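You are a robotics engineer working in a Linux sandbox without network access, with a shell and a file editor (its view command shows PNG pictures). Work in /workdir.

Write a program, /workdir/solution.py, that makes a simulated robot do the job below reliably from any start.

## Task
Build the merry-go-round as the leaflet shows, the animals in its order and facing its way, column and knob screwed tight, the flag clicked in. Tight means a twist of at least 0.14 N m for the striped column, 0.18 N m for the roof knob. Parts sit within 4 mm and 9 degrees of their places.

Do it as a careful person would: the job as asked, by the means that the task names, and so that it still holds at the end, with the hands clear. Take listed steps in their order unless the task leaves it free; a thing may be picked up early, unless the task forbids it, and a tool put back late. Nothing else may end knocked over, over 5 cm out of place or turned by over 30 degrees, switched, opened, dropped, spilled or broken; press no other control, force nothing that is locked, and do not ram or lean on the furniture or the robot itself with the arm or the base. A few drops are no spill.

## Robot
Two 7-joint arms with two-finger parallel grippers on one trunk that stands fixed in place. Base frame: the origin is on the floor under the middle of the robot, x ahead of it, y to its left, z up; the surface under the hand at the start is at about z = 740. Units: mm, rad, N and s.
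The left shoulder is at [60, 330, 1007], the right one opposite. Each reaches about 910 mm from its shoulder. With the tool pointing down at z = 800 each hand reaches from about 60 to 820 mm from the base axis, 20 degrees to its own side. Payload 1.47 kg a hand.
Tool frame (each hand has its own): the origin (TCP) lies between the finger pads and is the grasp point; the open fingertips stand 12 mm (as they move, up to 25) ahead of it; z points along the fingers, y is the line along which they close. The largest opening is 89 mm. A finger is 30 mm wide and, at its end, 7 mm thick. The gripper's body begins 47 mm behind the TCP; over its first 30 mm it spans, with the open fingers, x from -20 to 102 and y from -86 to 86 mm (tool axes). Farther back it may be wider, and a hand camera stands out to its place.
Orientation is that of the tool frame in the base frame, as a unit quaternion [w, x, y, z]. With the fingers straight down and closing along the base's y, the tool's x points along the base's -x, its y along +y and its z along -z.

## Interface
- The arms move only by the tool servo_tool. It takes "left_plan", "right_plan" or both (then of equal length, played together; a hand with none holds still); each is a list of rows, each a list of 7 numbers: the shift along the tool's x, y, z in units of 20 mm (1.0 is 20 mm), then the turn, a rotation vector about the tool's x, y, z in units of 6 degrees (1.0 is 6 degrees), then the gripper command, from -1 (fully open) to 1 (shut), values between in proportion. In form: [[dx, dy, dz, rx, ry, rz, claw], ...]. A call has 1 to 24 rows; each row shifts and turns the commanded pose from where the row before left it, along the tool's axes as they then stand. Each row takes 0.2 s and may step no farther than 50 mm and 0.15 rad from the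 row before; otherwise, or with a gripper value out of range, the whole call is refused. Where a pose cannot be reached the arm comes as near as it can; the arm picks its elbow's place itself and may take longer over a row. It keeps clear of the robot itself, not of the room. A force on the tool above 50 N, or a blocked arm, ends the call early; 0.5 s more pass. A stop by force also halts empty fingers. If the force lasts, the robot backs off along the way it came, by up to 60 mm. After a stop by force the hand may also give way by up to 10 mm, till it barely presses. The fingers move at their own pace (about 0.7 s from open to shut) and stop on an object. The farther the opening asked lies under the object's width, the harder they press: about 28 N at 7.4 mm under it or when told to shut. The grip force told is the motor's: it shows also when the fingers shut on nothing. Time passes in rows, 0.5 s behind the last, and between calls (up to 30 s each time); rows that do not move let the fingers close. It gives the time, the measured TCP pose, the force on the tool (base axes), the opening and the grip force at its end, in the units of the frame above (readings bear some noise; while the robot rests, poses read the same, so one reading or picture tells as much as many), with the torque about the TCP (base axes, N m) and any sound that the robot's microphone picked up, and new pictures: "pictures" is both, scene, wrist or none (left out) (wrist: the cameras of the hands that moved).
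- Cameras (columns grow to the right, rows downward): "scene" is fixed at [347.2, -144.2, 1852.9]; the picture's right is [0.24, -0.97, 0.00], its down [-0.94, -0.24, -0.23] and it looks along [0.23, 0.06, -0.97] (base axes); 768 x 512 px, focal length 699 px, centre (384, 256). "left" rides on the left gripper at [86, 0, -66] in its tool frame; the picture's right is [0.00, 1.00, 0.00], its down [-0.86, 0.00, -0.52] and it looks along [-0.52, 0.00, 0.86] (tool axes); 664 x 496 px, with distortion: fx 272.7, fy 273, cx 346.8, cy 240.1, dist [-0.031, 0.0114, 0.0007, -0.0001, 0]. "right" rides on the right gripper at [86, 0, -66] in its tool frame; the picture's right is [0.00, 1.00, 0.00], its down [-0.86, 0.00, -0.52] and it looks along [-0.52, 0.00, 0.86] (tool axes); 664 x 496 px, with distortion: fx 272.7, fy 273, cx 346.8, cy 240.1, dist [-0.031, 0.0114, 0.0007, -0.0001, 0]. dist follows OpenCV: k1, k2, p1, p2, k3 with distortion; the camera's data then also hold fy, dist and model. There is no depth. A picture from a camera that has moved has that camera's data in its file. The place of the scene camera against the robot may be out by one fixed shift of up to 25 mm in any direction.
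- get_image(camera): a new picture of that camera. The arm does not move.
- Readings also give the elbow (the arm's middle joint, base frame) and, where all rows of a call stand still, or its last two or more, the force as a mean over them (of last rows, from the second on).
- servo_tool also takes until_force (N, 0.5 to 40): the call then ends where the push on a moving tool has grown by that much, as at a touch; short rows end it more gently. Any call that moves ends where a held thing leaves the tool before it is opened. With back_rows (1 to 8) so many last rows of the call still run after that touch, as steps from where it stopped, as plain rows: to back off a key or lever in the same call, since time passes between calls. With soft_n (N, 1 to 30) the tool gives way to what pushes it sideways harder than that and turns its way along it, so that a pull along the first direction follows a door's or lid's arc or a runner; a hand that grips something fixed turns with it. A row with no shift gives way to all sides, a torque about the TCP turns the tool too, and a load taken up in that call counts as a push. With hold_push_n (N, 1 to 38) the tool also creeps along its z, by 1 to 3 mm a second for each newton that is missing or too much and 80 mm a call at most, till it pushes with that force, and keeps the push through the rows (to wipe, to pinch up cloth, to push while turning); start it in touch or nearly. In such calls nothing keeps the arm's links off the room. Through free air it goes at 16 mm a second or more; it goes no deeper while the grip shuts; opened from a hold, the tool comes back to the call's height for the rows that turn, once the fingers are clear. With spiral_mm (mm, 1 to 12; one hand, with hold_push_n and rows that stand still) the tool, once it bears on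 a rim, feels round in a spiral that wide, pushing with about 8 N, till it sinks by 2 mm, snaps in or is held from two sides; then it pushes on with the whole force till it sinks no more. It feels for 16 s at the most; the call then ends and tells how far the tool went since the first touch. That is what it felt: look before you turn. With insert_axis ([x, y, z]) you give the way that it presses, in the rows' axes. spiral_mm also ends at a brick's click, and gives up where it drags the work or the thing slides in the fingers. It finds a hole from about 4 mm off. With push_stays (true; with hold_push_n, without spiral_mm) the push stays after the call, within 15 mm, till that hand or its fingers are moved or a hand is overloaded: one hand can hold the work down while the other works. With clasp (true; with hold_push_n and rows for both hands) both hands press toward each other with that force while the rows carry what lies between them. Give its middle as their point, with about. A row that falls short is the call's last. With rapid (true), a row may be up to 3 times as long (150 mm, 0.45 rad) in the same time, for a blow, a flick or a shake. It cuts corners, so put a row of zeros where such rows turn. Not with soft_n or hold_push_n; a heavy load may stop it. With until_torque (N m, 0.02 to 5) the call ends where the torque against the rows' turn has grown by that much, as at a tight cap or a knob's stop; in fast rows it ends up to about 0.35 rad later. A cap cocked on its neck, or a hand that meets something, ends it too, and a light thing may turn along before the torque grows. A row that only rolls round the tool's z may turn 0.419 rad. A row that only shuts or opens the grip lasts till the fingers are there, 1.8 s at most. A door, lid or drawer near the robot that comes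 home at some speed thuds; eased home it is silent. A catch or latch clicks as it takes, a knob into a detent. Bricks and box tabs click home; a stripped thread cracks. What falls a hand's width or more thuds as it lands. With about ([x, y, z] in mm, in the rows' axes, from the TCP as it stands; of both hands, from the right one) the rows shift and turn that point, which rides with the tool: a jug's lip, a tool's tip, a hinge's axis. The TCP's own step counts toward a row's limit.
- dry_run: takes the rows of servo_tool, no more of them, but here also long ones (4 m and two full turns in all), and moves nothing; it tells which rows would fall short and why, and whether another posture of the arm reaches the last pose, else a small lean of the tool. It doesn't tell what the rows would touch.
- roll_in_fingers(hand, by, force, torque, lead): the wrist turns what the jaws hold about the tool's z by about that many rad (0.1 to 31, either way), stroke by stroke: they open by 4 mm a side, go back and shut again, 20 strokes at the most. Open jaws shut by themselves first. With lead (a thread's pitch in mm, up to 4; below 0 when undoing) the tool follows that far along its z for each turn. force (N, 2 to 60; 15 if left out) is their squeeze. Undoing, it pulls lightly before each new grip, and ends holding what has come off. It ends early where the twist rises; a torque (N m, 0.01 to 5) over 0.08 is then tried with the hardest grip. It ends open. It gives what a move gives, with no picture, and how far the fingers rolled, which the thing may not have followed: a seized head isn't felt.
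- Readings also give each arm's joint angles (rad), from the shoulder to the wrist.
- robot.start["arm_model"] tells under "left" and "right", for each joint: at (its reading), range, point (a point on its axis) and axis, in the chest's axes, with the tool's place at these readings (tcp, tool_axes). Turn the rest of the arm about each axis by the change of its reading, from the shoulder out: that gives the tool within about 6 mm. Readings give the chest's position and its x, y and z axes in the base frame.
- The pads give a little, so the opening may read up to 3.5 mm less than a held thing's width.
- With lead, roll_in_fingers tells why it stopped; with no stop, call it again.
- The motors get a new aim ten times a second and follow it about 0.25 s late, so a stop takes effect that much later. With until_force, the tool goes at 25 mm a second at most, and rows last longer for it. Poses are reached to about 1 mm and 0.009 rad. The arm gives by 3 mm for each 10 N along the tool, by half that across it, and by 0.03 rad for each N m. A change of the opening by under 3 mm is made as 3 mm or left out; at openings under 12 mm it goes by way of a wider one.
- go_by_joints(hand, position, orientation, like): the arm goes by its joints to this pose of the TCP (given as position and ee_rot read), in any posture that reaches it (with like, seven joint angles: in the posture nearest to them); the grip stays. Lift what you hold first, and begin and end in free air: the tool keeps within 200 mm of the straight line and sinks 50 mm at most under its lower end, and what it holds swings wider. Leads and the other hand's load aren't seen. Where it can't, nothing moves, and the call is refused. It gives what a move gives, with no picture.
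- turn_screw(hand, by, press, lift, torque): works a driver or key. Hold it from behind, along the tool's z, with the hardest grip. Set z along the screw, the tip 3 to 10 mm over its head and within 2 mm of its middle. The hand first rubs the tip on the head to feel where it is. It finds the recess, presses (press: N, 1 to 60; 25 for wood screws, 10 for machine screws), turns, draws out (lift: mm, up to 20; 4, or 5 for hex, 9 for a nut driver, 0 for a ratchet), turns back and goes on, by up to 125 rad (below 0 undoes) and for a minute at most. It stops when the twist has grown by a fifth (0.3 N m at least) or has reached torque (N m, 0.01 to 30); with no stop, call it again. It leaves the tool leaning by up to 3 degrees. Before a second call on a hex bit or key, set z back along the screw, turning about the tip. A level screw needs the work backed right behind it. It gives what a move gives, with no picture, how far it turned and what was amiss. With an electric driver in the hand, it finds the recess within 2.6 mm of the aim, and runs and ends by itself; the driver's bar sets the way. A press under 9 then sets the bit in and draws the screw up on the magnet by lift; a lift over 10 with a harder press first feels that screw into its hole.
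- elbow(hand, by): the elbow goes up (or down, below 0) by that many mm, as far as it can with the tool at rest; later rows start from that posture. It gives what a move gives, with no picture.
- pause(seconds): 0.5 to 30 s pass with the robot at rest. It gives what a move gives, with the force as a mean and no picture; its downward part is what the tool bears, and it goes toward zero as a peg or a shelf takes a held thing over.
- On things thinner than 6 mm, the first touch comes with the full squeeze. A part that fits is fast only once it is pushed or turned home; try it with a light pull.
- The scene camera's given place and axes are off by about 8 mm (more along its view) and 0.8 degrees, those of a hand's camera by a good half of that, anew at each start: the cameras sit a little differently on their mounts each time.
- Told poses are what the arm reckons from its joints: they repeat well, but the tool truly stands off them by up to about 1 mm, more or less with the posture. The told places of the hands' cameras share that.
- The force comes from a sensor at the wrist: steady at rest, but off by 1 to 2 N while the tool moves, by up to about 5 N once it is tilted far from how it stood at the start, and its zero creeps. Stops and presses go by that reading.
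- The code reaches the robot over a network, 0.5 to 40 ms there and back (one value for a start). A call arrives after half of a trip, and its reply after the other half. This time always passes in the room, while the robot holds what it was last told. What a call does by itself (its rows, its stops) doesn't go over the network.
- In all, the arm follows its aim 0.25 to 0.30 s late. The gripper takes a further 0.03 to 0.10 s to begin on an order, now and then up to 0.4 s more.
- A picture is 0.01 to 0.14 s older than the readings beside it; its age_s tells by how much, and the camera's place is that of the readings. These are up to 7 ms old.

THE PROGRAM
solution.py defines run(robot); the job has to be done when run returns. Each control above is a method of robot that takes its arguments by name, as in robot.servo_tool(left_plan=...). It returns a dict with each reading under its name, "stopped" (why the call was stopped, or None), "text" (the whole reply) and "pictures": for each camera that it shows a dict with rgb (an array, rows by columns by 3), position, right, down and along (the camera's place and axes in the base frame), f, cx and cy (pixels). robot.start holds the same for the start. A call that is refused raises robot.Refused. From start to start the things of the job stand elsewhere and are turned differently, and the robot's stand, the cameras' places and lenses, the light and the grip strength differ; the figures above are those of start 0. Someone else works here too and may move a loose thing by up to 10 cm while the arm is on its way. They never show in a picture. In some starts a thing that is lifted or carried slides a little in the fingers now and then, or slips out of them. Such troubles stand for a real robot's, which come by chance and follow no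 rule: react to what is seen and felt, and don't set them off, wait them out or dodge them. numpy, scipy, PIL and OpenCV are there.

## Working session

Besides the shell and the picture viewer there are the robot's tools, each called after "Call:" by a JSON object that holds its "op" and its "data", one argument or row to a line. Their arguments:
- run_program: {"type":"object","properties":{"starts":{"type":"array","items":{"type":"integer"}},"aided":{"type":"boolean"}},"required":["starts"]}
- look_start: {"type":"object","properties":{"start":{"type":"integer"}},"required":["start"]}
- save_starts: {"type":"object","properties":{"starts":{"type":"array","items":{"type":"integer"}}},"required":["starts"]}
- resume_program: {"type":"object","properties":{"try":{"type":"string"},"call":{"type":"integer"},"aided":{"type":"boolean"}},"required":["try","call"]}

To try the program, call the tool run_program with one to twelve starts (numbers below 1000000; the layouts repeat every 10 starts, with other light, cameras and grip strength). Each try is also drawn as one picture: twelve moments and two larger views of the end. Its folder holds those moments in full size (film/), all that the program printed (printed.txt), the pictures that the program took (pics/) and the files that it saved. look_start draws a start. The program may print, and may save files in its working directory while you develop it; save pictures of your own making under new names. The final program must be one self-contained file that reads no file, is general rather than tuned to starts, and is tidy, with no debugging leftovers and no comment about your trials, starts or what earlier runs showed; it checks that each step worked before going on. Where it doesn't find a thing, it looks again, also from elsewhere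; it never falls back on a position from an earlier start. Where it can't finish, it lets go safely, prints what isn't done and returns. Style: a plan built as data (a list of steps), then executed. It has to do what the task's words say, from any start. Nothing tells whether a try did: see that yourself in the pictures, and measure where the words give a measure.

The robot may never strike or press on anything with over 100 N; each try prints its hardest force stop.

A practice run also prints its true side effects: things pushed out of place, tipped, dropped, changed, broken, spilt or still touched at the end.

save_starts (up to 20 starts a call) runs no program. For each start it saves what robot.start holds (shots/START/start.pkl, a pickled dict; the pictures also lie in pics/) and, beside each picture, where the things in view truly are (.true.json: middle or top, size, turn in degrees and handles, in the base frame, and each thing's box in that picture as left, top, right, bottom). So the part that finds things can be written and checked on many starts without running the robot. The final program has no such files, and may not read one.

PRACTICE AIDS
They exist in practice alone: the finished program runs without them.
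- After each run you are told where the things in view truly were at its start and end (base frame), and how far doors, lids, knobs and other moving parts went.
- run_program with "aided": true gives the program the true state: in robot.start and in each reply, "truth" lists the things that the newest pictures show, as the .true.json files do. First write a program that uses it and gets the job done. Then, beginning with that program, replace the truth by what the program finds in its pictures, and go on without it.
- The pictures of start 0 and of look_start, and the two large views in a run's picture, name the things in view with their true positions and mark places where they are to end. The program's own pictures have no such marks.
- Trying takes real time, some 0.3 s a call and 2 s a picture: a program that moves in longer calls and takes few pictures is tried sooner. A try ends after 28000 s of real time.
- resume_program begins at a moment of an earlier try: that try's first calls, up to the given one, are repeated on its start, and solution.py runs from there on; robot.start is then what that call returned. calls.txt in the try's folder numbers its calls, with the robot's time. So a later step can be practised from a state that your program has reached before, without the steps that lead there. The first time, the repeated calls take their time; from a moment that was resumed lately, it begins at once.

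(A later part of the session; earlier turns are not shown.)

Call:
{"op": "run_program", "data": {
  "starts": [190,191,192,193,194,195,196,197,198,199],
  "aided": false
}}

```text
start 190: the program ran to its end; ended at 1699 s after 834 calls; force stops 0; side effects: none; picture: runs/055_start190/film.png
truly, at the start (base frame, mm): merry-go-round base middle [553.0, -40.0, 783.0], turned -96.0 degrees; bearing ring middle [435.0, -475.0, 744.0], turned 82.0 degrees; round platform middle [399.0, 209.0, 756.0], turned -96.0 degrees; square pole middle [723.0, 213.0, 805.0], turned -89.0 degrees; wooden pony middle [611.0, 254.0, 773.0], turned -140.0 degrees; square pole middle [723.0, 158.0, 805.0], turned -89.0 degrees; wooden elephant middle [816.0, 430.0, 770.0], turned -61.0 degrees; square pole middle [724.0, 103.0, 805.0], turned -89.0 degrees; wooden rabbit middle [768.0, 279.0, 774.0], turned 164.0 degrees; square pole middle [724.0, 48.0, 805.0], turned -89.0 degrees; wooden lion middle [438.0, 352.0, 768.0], turned -11.0 degrees; striped roof middle [441.0, -286.0, 763.0], turned 84.0 degrees; crown ring middle [626.0, -467.0, 744.0], turned 79.0 degrees; striped column middle [681.0, -269.0, 756.0], turned 53.0 degrees; roof knob middle [753.0, -132.0, 753.0], turned -80.0 degrees; peg flag middle [625.0, 109.0, 745.0], turned -18.0 degrees
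truly, at the end (base frame, mm): merry-go-round base middle [554.0, -40.0, 783.0], turned -99.0 degrees; round platform middle [553.0, -39.0, 796.0], turned 62.0 degrees; wooden pony middle [495.0, -8.0, 842.0], turned -117.0 degrees; square pole middle [523.0, -98.0, 840.0], turned 62.0 degrees; wooden elephant middle [526.0, -100.0, 839.0], turned -28.0 degrees; wooden rabbit middle [611.0, -70.0, 843.0], turned 62.0 degrees; striped roof middle [554.0, -40.0, 928.0], turned 103.0 degrees; crown ring middle [554.0, -40.0, 955.0], turned 99.0 degrees; roof knob middle [554.0, -40.0, 971.0], turned 22.0 degrees; peg flag middle [564.0, -47.0, 1004.0], turned -36.0 degrees
Dropped: the elephant slipped out of the fingers
the merry-go-round is built

start 191: the program ran to its end; ended at 1899 s after 962 calls; force stops 0; side effects: none; picture: runs/055_start191/film.png
truly, at the start (base frame, mm): merry-go-round base middle [612.0, -51.0, 783.0], turned -90.0 degrees; bearing ring middle [731.0, -269.0, 744.0], turned -15.0 degrees; round platform middle [522.0, 197.0, 756.0], turned -34.0 degrees; square pole middle [762.0, 308.0, 805.0], turned -92.0 degrees; wooden pony middle [584.0, 383.0, 773.0], turned -177.0 degrees; square pole middle [760.0, 253.0, 805.0], turned -92.0 degrees; wooden elephant middle [461.0, 434.0, 770.0], turned -97.0 degrees; square pole middle [758.0, 198.0, 805.0], turned -92.0 degrees; wooden rabbit middle [689.0, 448.0, 774.0], turned 65.0 degrees; square pole middle [756.0, 143.0, 805.0], turned -92.0 degrees; wooden lion middle [471.0, 517.0, 768.0], turned 12.0 degrees; striped roof middle [575.0, -270.0, 763.0], turned -90.0 degrees; crown ring middle [493.0, -465.0, 744.0], turned -113.0 degrees; striped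 column middle [829.0, -334.0, 756.0], turned -112.0 degrees; roof knob middle [345.0, -158.0, 753.0], turned -177.0 degrees; peg flag middle [446.0, -97.0, 745.0], turned -78.0 degrees
truly, at the end (base frame, mm): merry-go-round base middle [611.0, -51.0, 783.0], turned -94.0 degrees; round platform middle [612.0, -52.0, 796.0], turned -63.0 degrees; square pole middle [642.0, -110.0, 840.0], turned -63.0 degrees; wooden pony middle [670.0, -21.0, 842.0], turned 118.0 degrees; wooden elephant middle [578.0, 5.0, 839.0], turned -152.0 degrees; square pole middle [553.0, -82.0, 840.0], turned -63.0 degrees; wooden rabbit middle [553.0, -82.0, 843.0], turned -63.0 degrees; square pole middle [581.0, 7.0, 840.0], turned -152.0 degrees; wooden lion middle [643.0, -110.0, 837.0], turned 27.0 degrees; striped roof middle [611.0, -52.0, 928.0], turned -35.0 degrees; crown ring middle [612.0, -51.0, 955.0], turned -29.0 degrees; striped column middle [611.0, -51.0, 891.0], turned -83.0 degrees; roof knob middle [611.0, -51.0, 971.0], turned 174.0 degrees; peg flag middle [604.0, -41.0, 1004.0], turned 124.0 degrees
Dropped: the elephant slipped out of the fingers
Dropped: the rabbit slipped out of the fingers
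the merry-go-round is built

start 192: the program ran to its end; ended at 1457 s after 723 calls; force stops 0; side effects: none; picture: runs/055_start192/film.png
truly, at the start (base frame, mm): merry-go-round base middle [590.0, -30.0, 783.0], turned -90.0 degrees; bearing ring middle [397.0, -479.0, 744.0], turned -77.0 degrees; round platform middle [441.0, 199.0, 756.0], turned 76.0 degrees; square pole middle [737.0, 344.0, 805.0], turned -86.0 degrees; wooden pony middle [339.0, 419.0, 773.0], turned 170.0 degrees; square pole middle [741.0, 290.0, 805.0], turned -86.0 degrees; wooden elephant middle [455.0, 372.0, 770.0], turned -151.0 degrees; square pole middle [745.0, 235.0, 805.0], turned -86.0 degrees; wooden rabbit middle [624.0, 416.0, 774.0], turned -179.0 degrees; square pole middle [748.0, 180.0, 805.0], turned -86.0 degrees; wooden lion middle [642.0, 118.0, 768.0], turned -161.0 degrees; striped roof middle [455.0, -274.0, 763.0], turned -113.0 degrees; crown ring middle [496.0, -504.0, 744.0], turned -100.0 degrees; striped column middle [720.0, -510.0, 756.0], turned 16.0 degrees; roof knob middle [758.0, -280.0, 753.0], turned 30.0 degrees; peg flag middle [610.0, -253.0, 745.0], turned -82.0 degrees
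truly, at the end (base frame, mm): merry-go-round base middle [589.0, -29.0, 783.0], turned -102.0 degrees; round platform middle [589.0, -29.0, 796.0], turned -176.0 degrees; square pole middle [523.0, -34.0, 840.0], turned 4.0 degrees; wooden pony middle [523.0, -34.0, 842.0], turned -86.0 degrees; wooden elephant middle [598.0, -94.0, 839.0], turned 4.0 degrees; square pole middle [594.0, -94.0, 840.0], turned -176.0 degrees; wooden rabbit middle [655.0, -24.0, 843.0], turned 95.0 degrees; square pole middle [584.0, 37.0, 840.0], turned -85.0 degrees; wooden lion middle [583.0, 37.0, 837.0], turned -175.0 degrees; striped roof middle [589.0, -29.0, 928.0], turned -94.0 degrees; crown ring middle [589.0, -29.0, 955.0], turned -24.0 degrees; striped column middle [589.0, -29.0, 891.0], turned -71.0 degrees; roof knob middle [589.0, -29.0, 972.0], turned 46.0 degrees; peg flag middle [576.0, -30.0, 1004.0], turned -178.0 degrees
Dropped: the platform slipped out of the fingers
the merry-go-round is built

start 193: the program ran to its end; ended at 1352 s after 651 calls; force stops 0; side effects: none; picture: runs/055_start193/film.png
truly, at the start (base frame, mm): merry-go-round base middle [588.0, -66.0, 783.0], turned -87.0 degrees; bearing ring middle [631.0, -486.0, 744.0], turned 123.0 degrees; round platform middle [558.0, 169.0, 756.0], turned 88.0 degrees; square pole middle [735.0, 260.0, 805.0], turned -90.0 degrees; wooden pony middle [368.0, 246.0, 773.0], turned -116.0 degrees; square pole middle [735.0, 205.0, 805.0], turned -90.0 degrees; wooden elephant middle [333.0, 335.0, 770.0], turned -3.0 degrees; square pole middle [735.0, 150.0, 805.0], turned -90.0 degrees; wooden rabbit middle [797.0, 339.0, 774.0], turned -94.0 degrees; square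 pole middle [735.0, 95.0, 805.0], turned -90.0 degrees; wooden lion middle [603.0, 361.0, 768.0], turned -39.0 degrees; striped roof middle [596.0, -322.0, 763.0], turned -87.0 degrees; crown ring middle [589.0, -580.0, 744.0], turned 97.0 degrees; striped column middle [442.0, -221.0, 756.0], turned -83.0 degrees; roof knob middle [760.0, -222.0, 753.0], turned 41.0 degrees; peg flag middle [433.0, -76.0, 745.0], turned -55.0 degrees
truly, at the end (base frame, mm): merry-go-round base middle [588.0, -67.0, 783.0], turned -91.0 degrees; round platform middle [587.0, -66.0, 796.0], turned -167.0 degrees; square pole middle [523.0, -82.0, 840.0], turned 13.0 degrees; wooden pony middle [603.0, -130.0, 842.0], turned 13.0 degrees; square pole middle [603.0, -130.0, 840.0], turned -167.0 degrees; wooden lion middle [524.0, -83.0, 837.0], turned -77.0 degrees; striped roof middle [588.0, -66.0, 928.0], turned -69.0 degrees; crown ring middle [587.0, -66.0, 955.0], turned 140.0 degrees; striped column middle [588.0, -67.0, 891.0], turned -63.0 degrees; roof knob middle [588.0, -67.0, 972.0], turned 12.0 degrees; peg flag middle [581.0, -56.0, 1004.0], turned 121.0 degrees
the merry-go-round is built

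start 194: the program ran to its end; ended at 1332 s after 653 calls; force stops 0; side effects: none; picture: runs/055_start194/film.png
truly, at the start (base frame, mm): merry-go-round base middle [554.0, -33.0, 783.0], turned -85.0 degrees; bearing ring middle [523.0, -451.0, 744.0], turned 54.0 degrees; round platform middle [579.0, 196.0, 756.0], turned 2.0 degrees; square pole middle [741.0, 353.0, 805.0], turned -95.0 degrees; wooden pony middle [474.0, 394.0, 773.0], turned -57.0 degrees; square pole middle [736.0, 299.0, 805.0], turned -95.0 degrees; wooden elephant middle [403.0, 268.0, 770.0], turned 116.0 degrees; square pole middle [732.0, 244.0, 805.0], turned -95.0 degrees; wooden rabbit middle [380.0, 416.0, 774.0], turned -67.0 degrees; square pole middle [727.0, 189.0, 805.0], turned -95.0 degrees; wooden lion middle [623.0, 472.0, 768.0], turned -136.0 degrees; striped roof middle [516.0, -269.0, 763.0], turned -85.0 degrees; crown ring middle [644.0, -510.0, 744.0], turned -20.0 degrees; striped column middle [695.0, -129.0, 756.0], turned -89.0 degrees; roof knob middle [712.0, -341.0, 753.0], turned -92.0 degrees; peg flag middle [742.0, -212.0, 745.0], turned 108.0 degrees
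truly, at the end (base frame, mm): merry-go-round base middle [555.0, -33.0, 783.0], turned -86.0 degrees; round platform middle [555.0, -33.0, 796.0], turned -15.0 degrees; square pole middle [572.0, 31.0, 840.0], turned 74.0 degrees; wooden pony middle [491.0, -16.0, 842.0], turned -105.0 degrees; wooden elephant middle [541.0, -98.0, 839.0], turned -15.0 degrees; square pole middle [538.0, -97.0, 840.0], turned 75.0 degrees; wooden rabbit middle [618.0, -50.0, 843.0], turned 75.0 degrees; square pole middle [491.0, -16.0, 840.0], turned 75.0 degrees; wooden lion middle [571.0, 31.0, 837.0], turned 164.0 degrees; striped roof middle [555.0, -33.0, 928.0], turned -64.0 degrees; crown ring middle [555.0, -33.0, 955.0], turned 35.0 degrees; striped column middle [555.0, -33.0, 891.0], turned -161.0 degrees; roof knob middle [555.0, -33.0, 972.0], turned -59.0 degrees; peg flag middle [543.0, -38.0, 1004.0], turned -156.0 degrees
Dropped: the column slipped out of the fingers
the merry-go-round is built

start 195: the program ran to its end; ended at 1347 s after 673 calls; force stops 0; side effects: none; picture: runs/055_start195/film.png
truly, at the start (base frame, mm): merry-go-round base middle [590.0, -30.0, 783.0], turned -90.0 degrees; bearing ring middle [354.0, -335.0, 744.0], turned -97.0 degrees; round platform middle [570.0, 187.0, 756.0], turned -3.0 degrees; square pole middle [752.0, 299.0, 805.0], turned -92.0 degrees; wooden pony middle [378.0, 306.0, 773.0], turned -96.0 degrees; square pole middle [750.0, 244.0, 805.0], turned -92.0 degrees; wooden elephant middle [572.0, 476.0, 770.0], turned 58.0 degrees; square pole middle [749.0, 189.0, 805.0], turned -92.0 degrees; wooden rabbit middle [580.0, 374.0, 774.0], turned 179.0 degrees; square pole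 middle [747.0, 134.0, 805.0], turned -92.0 degrees; wooden lion middle [717.0, 412.0, 768.0], turned 101.0 degrees; striped roof middle [599.0, -286.0, 763.0], turned -100.0 degrees; crown ring middle [429.0, -85.0, 744.0], turned 70.0 degrees; striped column middle [411.0, -396.0, 756.0], turned 120.0 degrees; roof knob middle [728.0, -430.0, 753.0], turned 78.0 degrees; peg flag middle [771.0, -238.0, 745.0], turned 157.0 degrees
truly, at the end (base frame, mm): merry-go-round base middle [590.0, -30.0, 783.0], turned -95.0 degrees; round platform middle [590.0, -30.0, 796.0], turned 18.0 degrees; wooden pony middle [610.0, -93.0, 842.0], turned 18.0 degrees; wooden elephant middle [651.0, -6.0, 839.0], turned 108.0 degrees; square pole middle [527.0, -51.0, 840.0], turned -72.0 degrees; wooden rabbit middle [570.0, 32.0, 843.0], turned -162.0 degrees; square pole middle [610.0, -93.0, 840.0], turned 18.0 degrees; wooden lion middle [528.0, -52.0, 837.0], turned -72.0 degrees; striped roof middle [590.0, -30.0, 928.0], turned -45.0 degrees; crown ring middle [590.0, -30.0, 955.0], turned 127.0 degrees; striped column middle [590.0, -30.0, 891.0], turned -84.0 degrees; roof knob middle [590.0, -30.0, 971.0], turned 104.0 degrees; peg flag middle [602.0, -25.0, 1004.0], turned 23.0 degrees
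the merry-go-round is built

start 196: the program ran to its end; ended at 1340 s after 648 calls; force stops 0; side effects: none; picture: runs/055_start196/film.png
truly, at the start (base frame, mm): merry-go-round base middle [517.0, -13.0, 783.0], turned 0.0 degrees; bearing ring middle [800.0, -312.0, 744.0], turned -166.0 degrees; round platform middle [419.0, 234.0, 756.0], turned 68.0 degrees; square pole middle [736.0, 231.0, 805.0], turned -87.0 degrees; wooden pony middle [480.0, 455.0, 773.0], turned 100.0 degrees; square pole middle [740.0, 176.0, 805.0], turned -87.0 degrees; wooden elephant middle [560.0, 418.0, 770.0], turned -122.0 degrees; square pole middle [743.0, 121.0, 805.0], turned -87.0 degrees; wooden rabbit middle [665.0, 144.0, 774.0], turned 108.0 degrees; square pole middle [746.0, 66.0, 805.0], turned -87.0 degrees; wooden lion middle [716.0, 326.0, 768.0], turned -29.0 degrees; striped roof middle [550.0, -263.0, 763.0], turned -110.0 degrees; crown ring middle [380.0, -336.0, 744.0], turned 64.0 degrees; striped column middle [827.0, -462.0, 756.0], turned 10.0 degrees; roof knob middle [713.0, -238.0, 753.0], turned 169.0 degrees; peg flag middle [744.0, -133.0, 745.0], turned -40.0 degrees
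truly, at the end (base frame, mm): merry-go-round base middle [516.0, -13.0, 783.0], turned -1.0 degrees; round platform middle [517.0, -14.0, 796.0], turned 51.0 degrees; square pole middle [558.0, 38.0, 840.0], turned -129.0 degrees; wooden pony middle [568.0, -55.0, 842.0], turned 51.0 degrees; square pole middle [475.0, -65.0, 840.0], turned 51.0 degrees; wooden elephant middle [555.0, 40.0, 839.0], turned 141.0 degrees; square pole middle [465.0, 28.0, 840.0], turned -129.0 degrees; wooden rabbit middle [466.0, 29.0, 843.0], turned -129.0 degrees; square pole middle [568.0, -55.0, 840.0], turned 51.0 degrees; wooden lion middle [476.0, -65.0, 837.0], turned -39.0 degrees; striped roof middle [517.0, -13.0, 928.0], turned -91.0 degrees; crown ring middle [517.0, -13.0, 955.0], turned 36.0 degrees; striped column middle [516.0, -13.0, 891.0], turned 126.0 degrees; roof knob middle [516.0, -13.0, 971.0], turned -173.0 degrees; peg flag middle [529.0, -9.0, 1004.0], turned 20.0 degrees
the merry-go-round is built

start 197: the program ran to its end; ended at 1521 s after 753 calls; force stops 0; side effects: none; picture: runs/055_start197/film.png
truly, at the start (base frame, mm): merry-go-round base middle [623.0, -166.0, 783.0], turned -98.0 degrees; bearing ring middle [714.0, -581.0, 744.0], turned 17.0 degrees; round platform middle [482.0, 76.0, 756.0], turned 171.0 degrees; square pole middle [746.0, 219.0, 805.0], turned -98.0 degrees; wooden pony middle [824.0, 214.0, 773.0], turned 69.0 degrees; square pole middle [738.0, 164.0, 805.0], turned -98.0 degrees; wooden elephant middle [637.0, 323.0, 770.0], turned -20.0 degrees; square pole middle [731.0, 110.0, 805.0], turned -98.0 degrees; wooden rabbit middle [486.0, 386.0, 774.0], turned -135.0 degrees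; square pole middle [723.0, 55.0, 805.0], turned -98.0 degrees; wooden lion middle [405.0, 242.0, 768.0], turned -119.0 degrees; striped roof middle [424.0, -479.0, 763.0], turned 169.0 degrees; crown ring middle [830.0, -412.0, 744.0], turned -84.0 degrees; striped column middle [638.0, -449.0, 756.0], turned -94.0 degrees; roof knob middle [401.0, -231.0, 753.0], turned 14.0 degrees; peg flag middle [673.0, 160.0, 745.0], turned 123.0 degrees
truly, at the end (base frame, mm): merry-go-round base middle [623.0, -166.0, 783.0], turned -105.0 degrees; round platform middle [623.0, -166.0, 796.0], turned 132.0 degrees; square pole middle [666.0, -215.0, 840.0], turned 131.0 degrees; wooden pony middle [579.0, -116.0, 842.0], turned -138.0 degrees; square pole middle [573.0, -210.0, 840.0], turned -139.0 degrees; wooden elephant middle [576.0, -213.0, 839.0], turned -49.0 degrees; wooden rabbit middle [666.0, -216.0, 843.0], turned 42.0 degrees; striped roof middle [623.0, -167.0, 928.0], turned 171.0 degrees; crown ring middle [623.0, -167.0, 955.0], turned -61.0 degrees; striped column middle [623.0, -166.0, 891.0], turned -99.0 degrees; roof knob middle [623.0, -166.0, 972.0], turned 7.0 degrees; peg flag middle [633.0, -157.0, 1004.0], turned 42.0 degrees
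the merry-go-round is built

start 198: the program ran to its end; ended at 1384 s after 678 calls; force stops 0; side effects: none; picture: runs/055_start198/film.png
truly, at the start (base frame, mm): merry-go-round base middle [580.0, -52.0, 783.0], turned 93.0 degrees; bearing ring middle [755.0, -482.0, 744.0], turned 51.0 degrees; round platform middle [599.0, 216.0, 756.0], turned -83.0 degrees; square pole middle [753.0, 359.0, 805.0], turned -92.0 degrees; wooden pony middle [517.0, 407.0, 773.0], turned 148.0 degrees; square pole middle [751.0, 304.0, 805.0], turned -92.0 degrees; wooden elephant middle [359.0, 178.0, 770.0], turned 129.0 degrees; square pole middle [749.0, 249.0, 805.0], turned -92.0 degrees; wooden rabbit middle [604.0, 418.0, 774.0], turned -123.0 degrees; square pole middle [747.0, 194.0, 805.0], turned -92.0 degrees; wooden lion middle [774.0, 472.0, 768.0], turned 111.0 degrees; striped roof middle [555.0, -290.0, 763.0], turned -91.0 degrees; crown ring middle [573.0, -452.0, 744.0], turned 40.0 degrees; striped column middle [394.0, -428.0, 756.0], turned 4.0 degrees; roof knob middle [747.0, -206.0, 753.0], turned -67.0 degrees; peg flag middle [728.0, -66.0, 745.0], turned 162.0 degrees
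truly, at the end (base frame, mm): merry-go-round base middle [579.0, -52.0, 783.0], turned 81.0 degrees; round platform middle [580.0, -52.0, 796.0], turned 111.0 degrees; square pole middle [604.0, -114.0, 840.0], turned -69.0 degrees; wooden pony middle [604.0, -114.0, 842.0], turned 21.0 degrees; square pole middle [518.0, -76.0, 840.0], turned -158.0 degrees; wooden elephant middle [640.0, -24.0, 839.0], turned 111.0 degrees; square pole middle [556.0, 10.0, 840.0], turned -68.0 degrees; wooden rabbit middle [557.0, 10.0, 843.0], turned -160.0 degrees; wooden lion middle [518.0, -77.0, 837.0], turned -67.0 degrees; striped roof middle [579.0, -52.0, 928.0], turned -72.0 degrees; crown ring middle [579.0, -52.0, 955.0], turned 79.0 degrees; striped column middle [579.0, -52.0, 891.0], turned -72.0 degrees; roof knob middle [579.0, -52.0, 972.0], turned -78.0 degrees; peg flag middle [591.0, -47.0, 1004.0], turned 22.0 degrees
the merry-go-round is built

start 199: the program ran to its end; ended at 1273 s after 623 calls; force stops 0; side effects: none; picture: runs/055_start199/film.png
truly, at the start (base frame, mm): merry-go-round base middle [530.0, 76.0, 783.0], turned -71.0 degrees; bearing ring middle [748.0, -104.0, 744.0], turned 43.0 degrees; round platform middle [448.0, 370.0, 756.0], turned -98.0 degrees; square pole middle [765.0, 415.0, 805.0], turned -91.0 degrees; wooden pony middle [816.0, 547.0, 773.0], turned -159.0 degrees; square pole middle [764.0, 360.0, 805.0], turned -91.0 degrees; wooden elephant middle [667.0, 456.0, 770.0], turned 7.0 degrees; square pole middle [763.0, 305.0, 805.0], turned -91.0 degrees; wooden rabbit middle [514.0, 581.0, 774.0], turned 19.0 degrees; square pole middle [762.0, 250.0, 805.0], turned -91.0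 degrees; wooden lion middle [398.0, 548.0, 768.0], turned 61.0 degrees; striped roof middle [539.0, -305.0, 763.0], turned -78.0 degrees; crown ring middle [742.0, -423.0, 744.0], turned -91.0 degrees; striped column middle [730.0, 70.0, 756.0], turned -110.0 degrees; roof knob middle [531.0, -114.0, 753.0], turned -163.0 degrees; peg flag middle [650.0, 321.0, 745.0], turned 158.0 degrees
truly, at the end (base frame, mm): merry-go-round base middle [529.0, 77.0, 783.0], turned -75.0 degrees; round platform middle [529.0, 77.0, 796.0], turned -151.0 degrees; square pole middle [587.0, 109.0, 840.0], turned -151.0 degrees; wooden elephant middle [494.0, 133.0, 839.0], turned -151.0 degrees; square pole middle [561.0, 20.0, 840.0], turned -60.0 degrees; wooden rabbit middle [471.0, 46.0, 843.0], turned -62.0 degrees; square pole middle [471.0, 45.0, 840.0], turned -62.0 degrees; wooden lion middle [562.0, 20.0, 837.0], turned 30.0 degrees; striped roof middle [529.0, 78.0, 928.0], turned -58.0 degrees; crown ring middle [529.0, 78.0, 955.0], turned -14.0 degrees; striped column middle [529.0, 77.0, 891.0], turned -123.0 degrees; roof knob middle [529.0, 77.0, 971.0], turned -140.0 degrees; peg flag middle [519.0, 85.0, 1004.0], turned 143.0 degrees
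the merry-go-round is built
```

```bash
cd /workdir; python3 tmp/pre.py 055; python3 - <<'E'
import glob,cv2,numpy as np
ims=[]
for d in sorted(glob.glob('/workdir/runs/054_*')+glob.glob('/workdir/runs/055_*')):
    im=cv2.resize(cv2.imread(sorted(glob.glob(d+'/film/*.png'))[-1]),(360,240),interpolation=cv2.INTER_AREA); cv2.putText(im,d[-3:],(3,14),0,.5,(255,255,255)); ims.append(im)
cv2.imwrite('/workdir/tmp/b.png',np.vstack([np.hstack(ims[k:k+5]) for k in range(0,20,5)]))
E
cmp solution.py solution_054.py && cmp solution.py runs/055_start199/solution.py && echo "final file = tested file"; grep -nEi "trial|start [0-9]|earlier run|debug|TODO|pickle|imwrite|truth" solution.py
```

```text
final file = tested file
```

View /workdir/tmp/a.png

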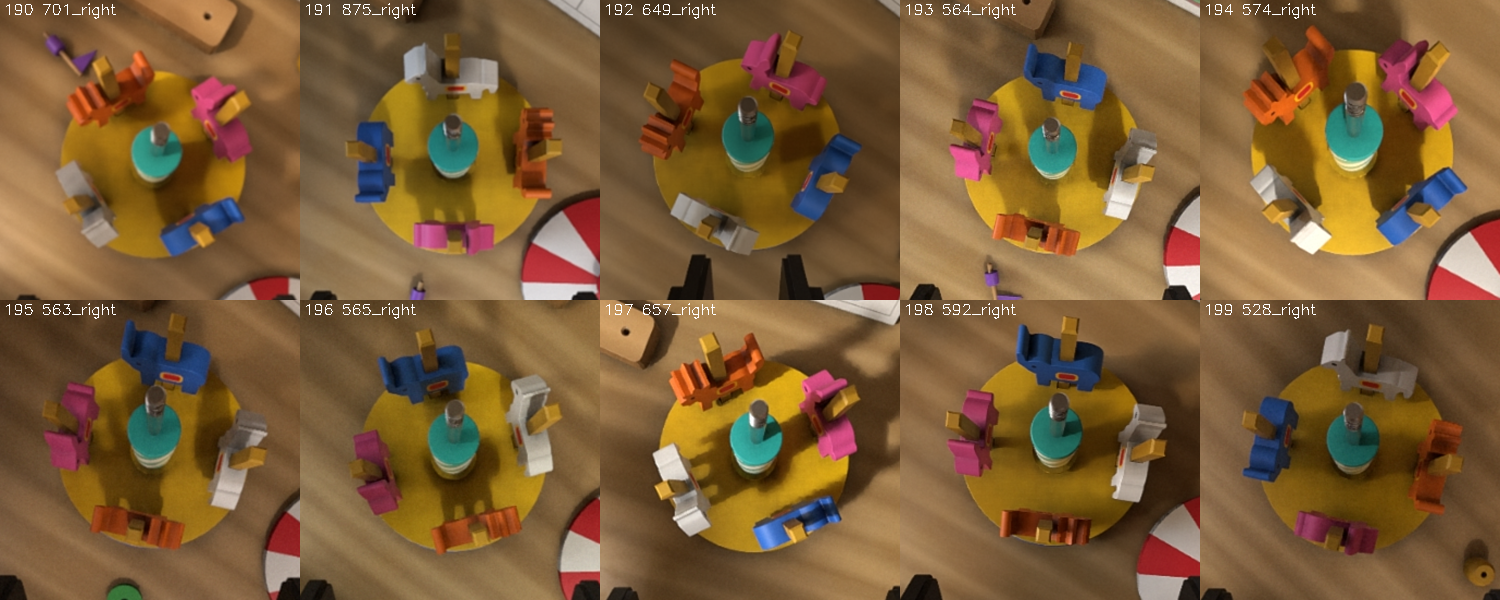

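View /workdir/tmp/b.png

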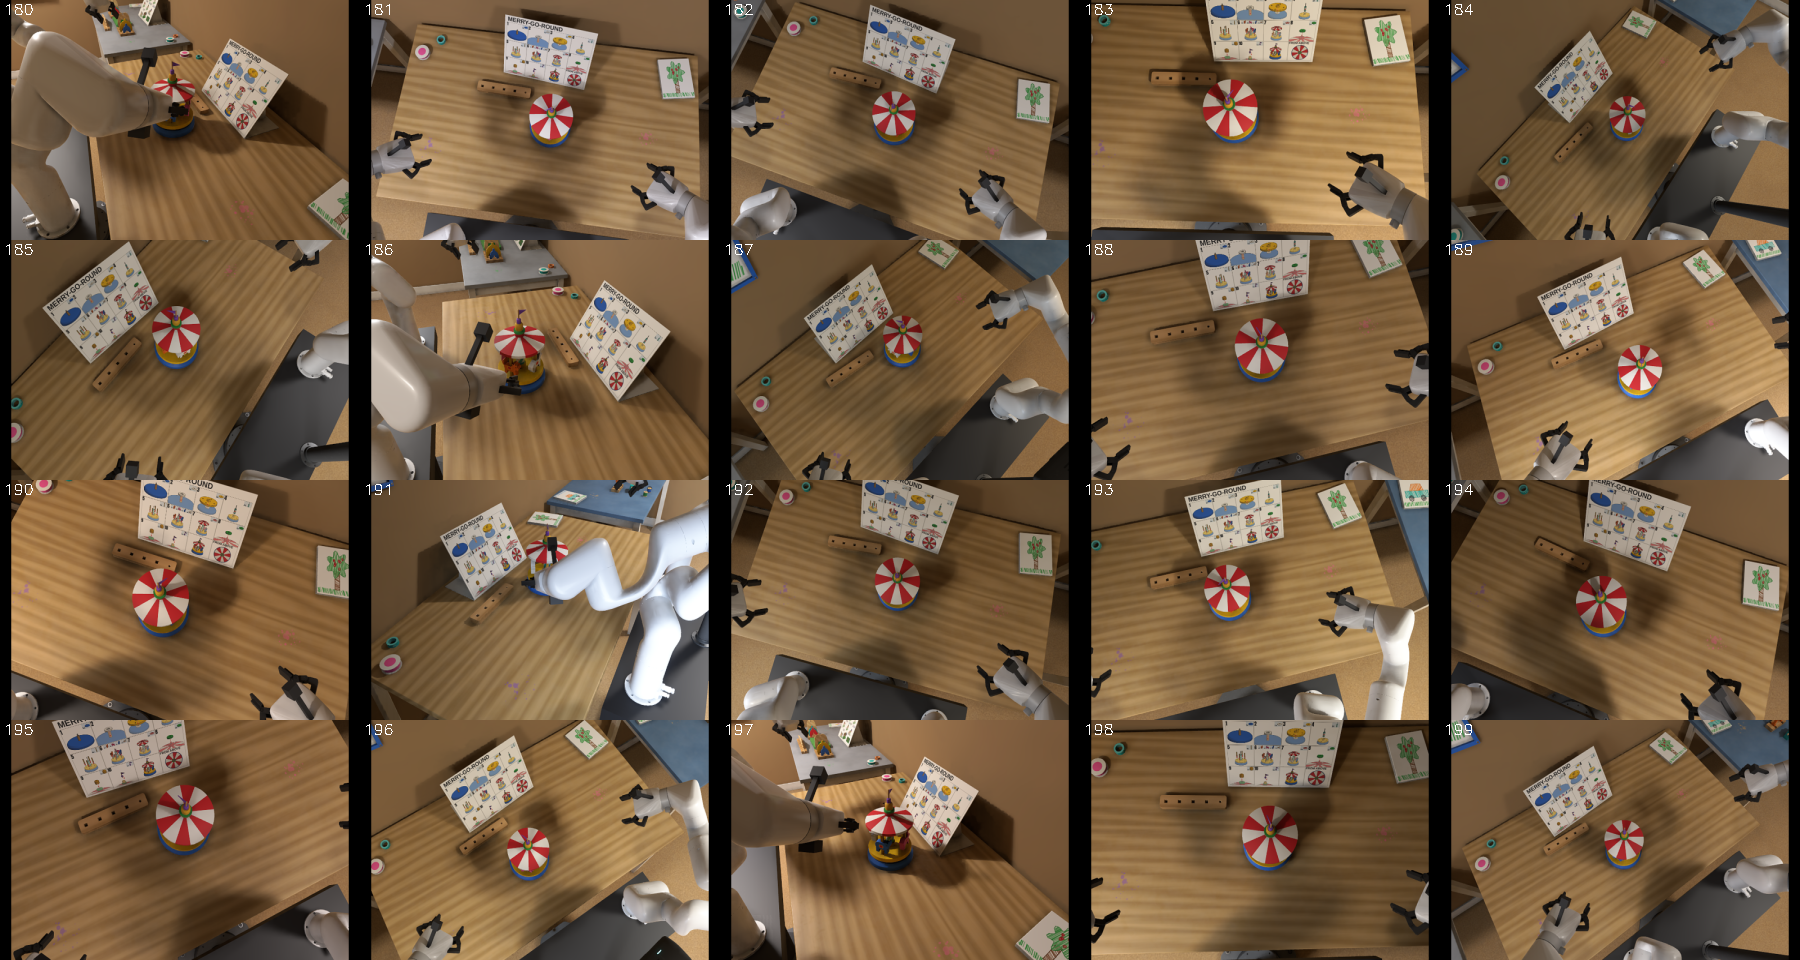

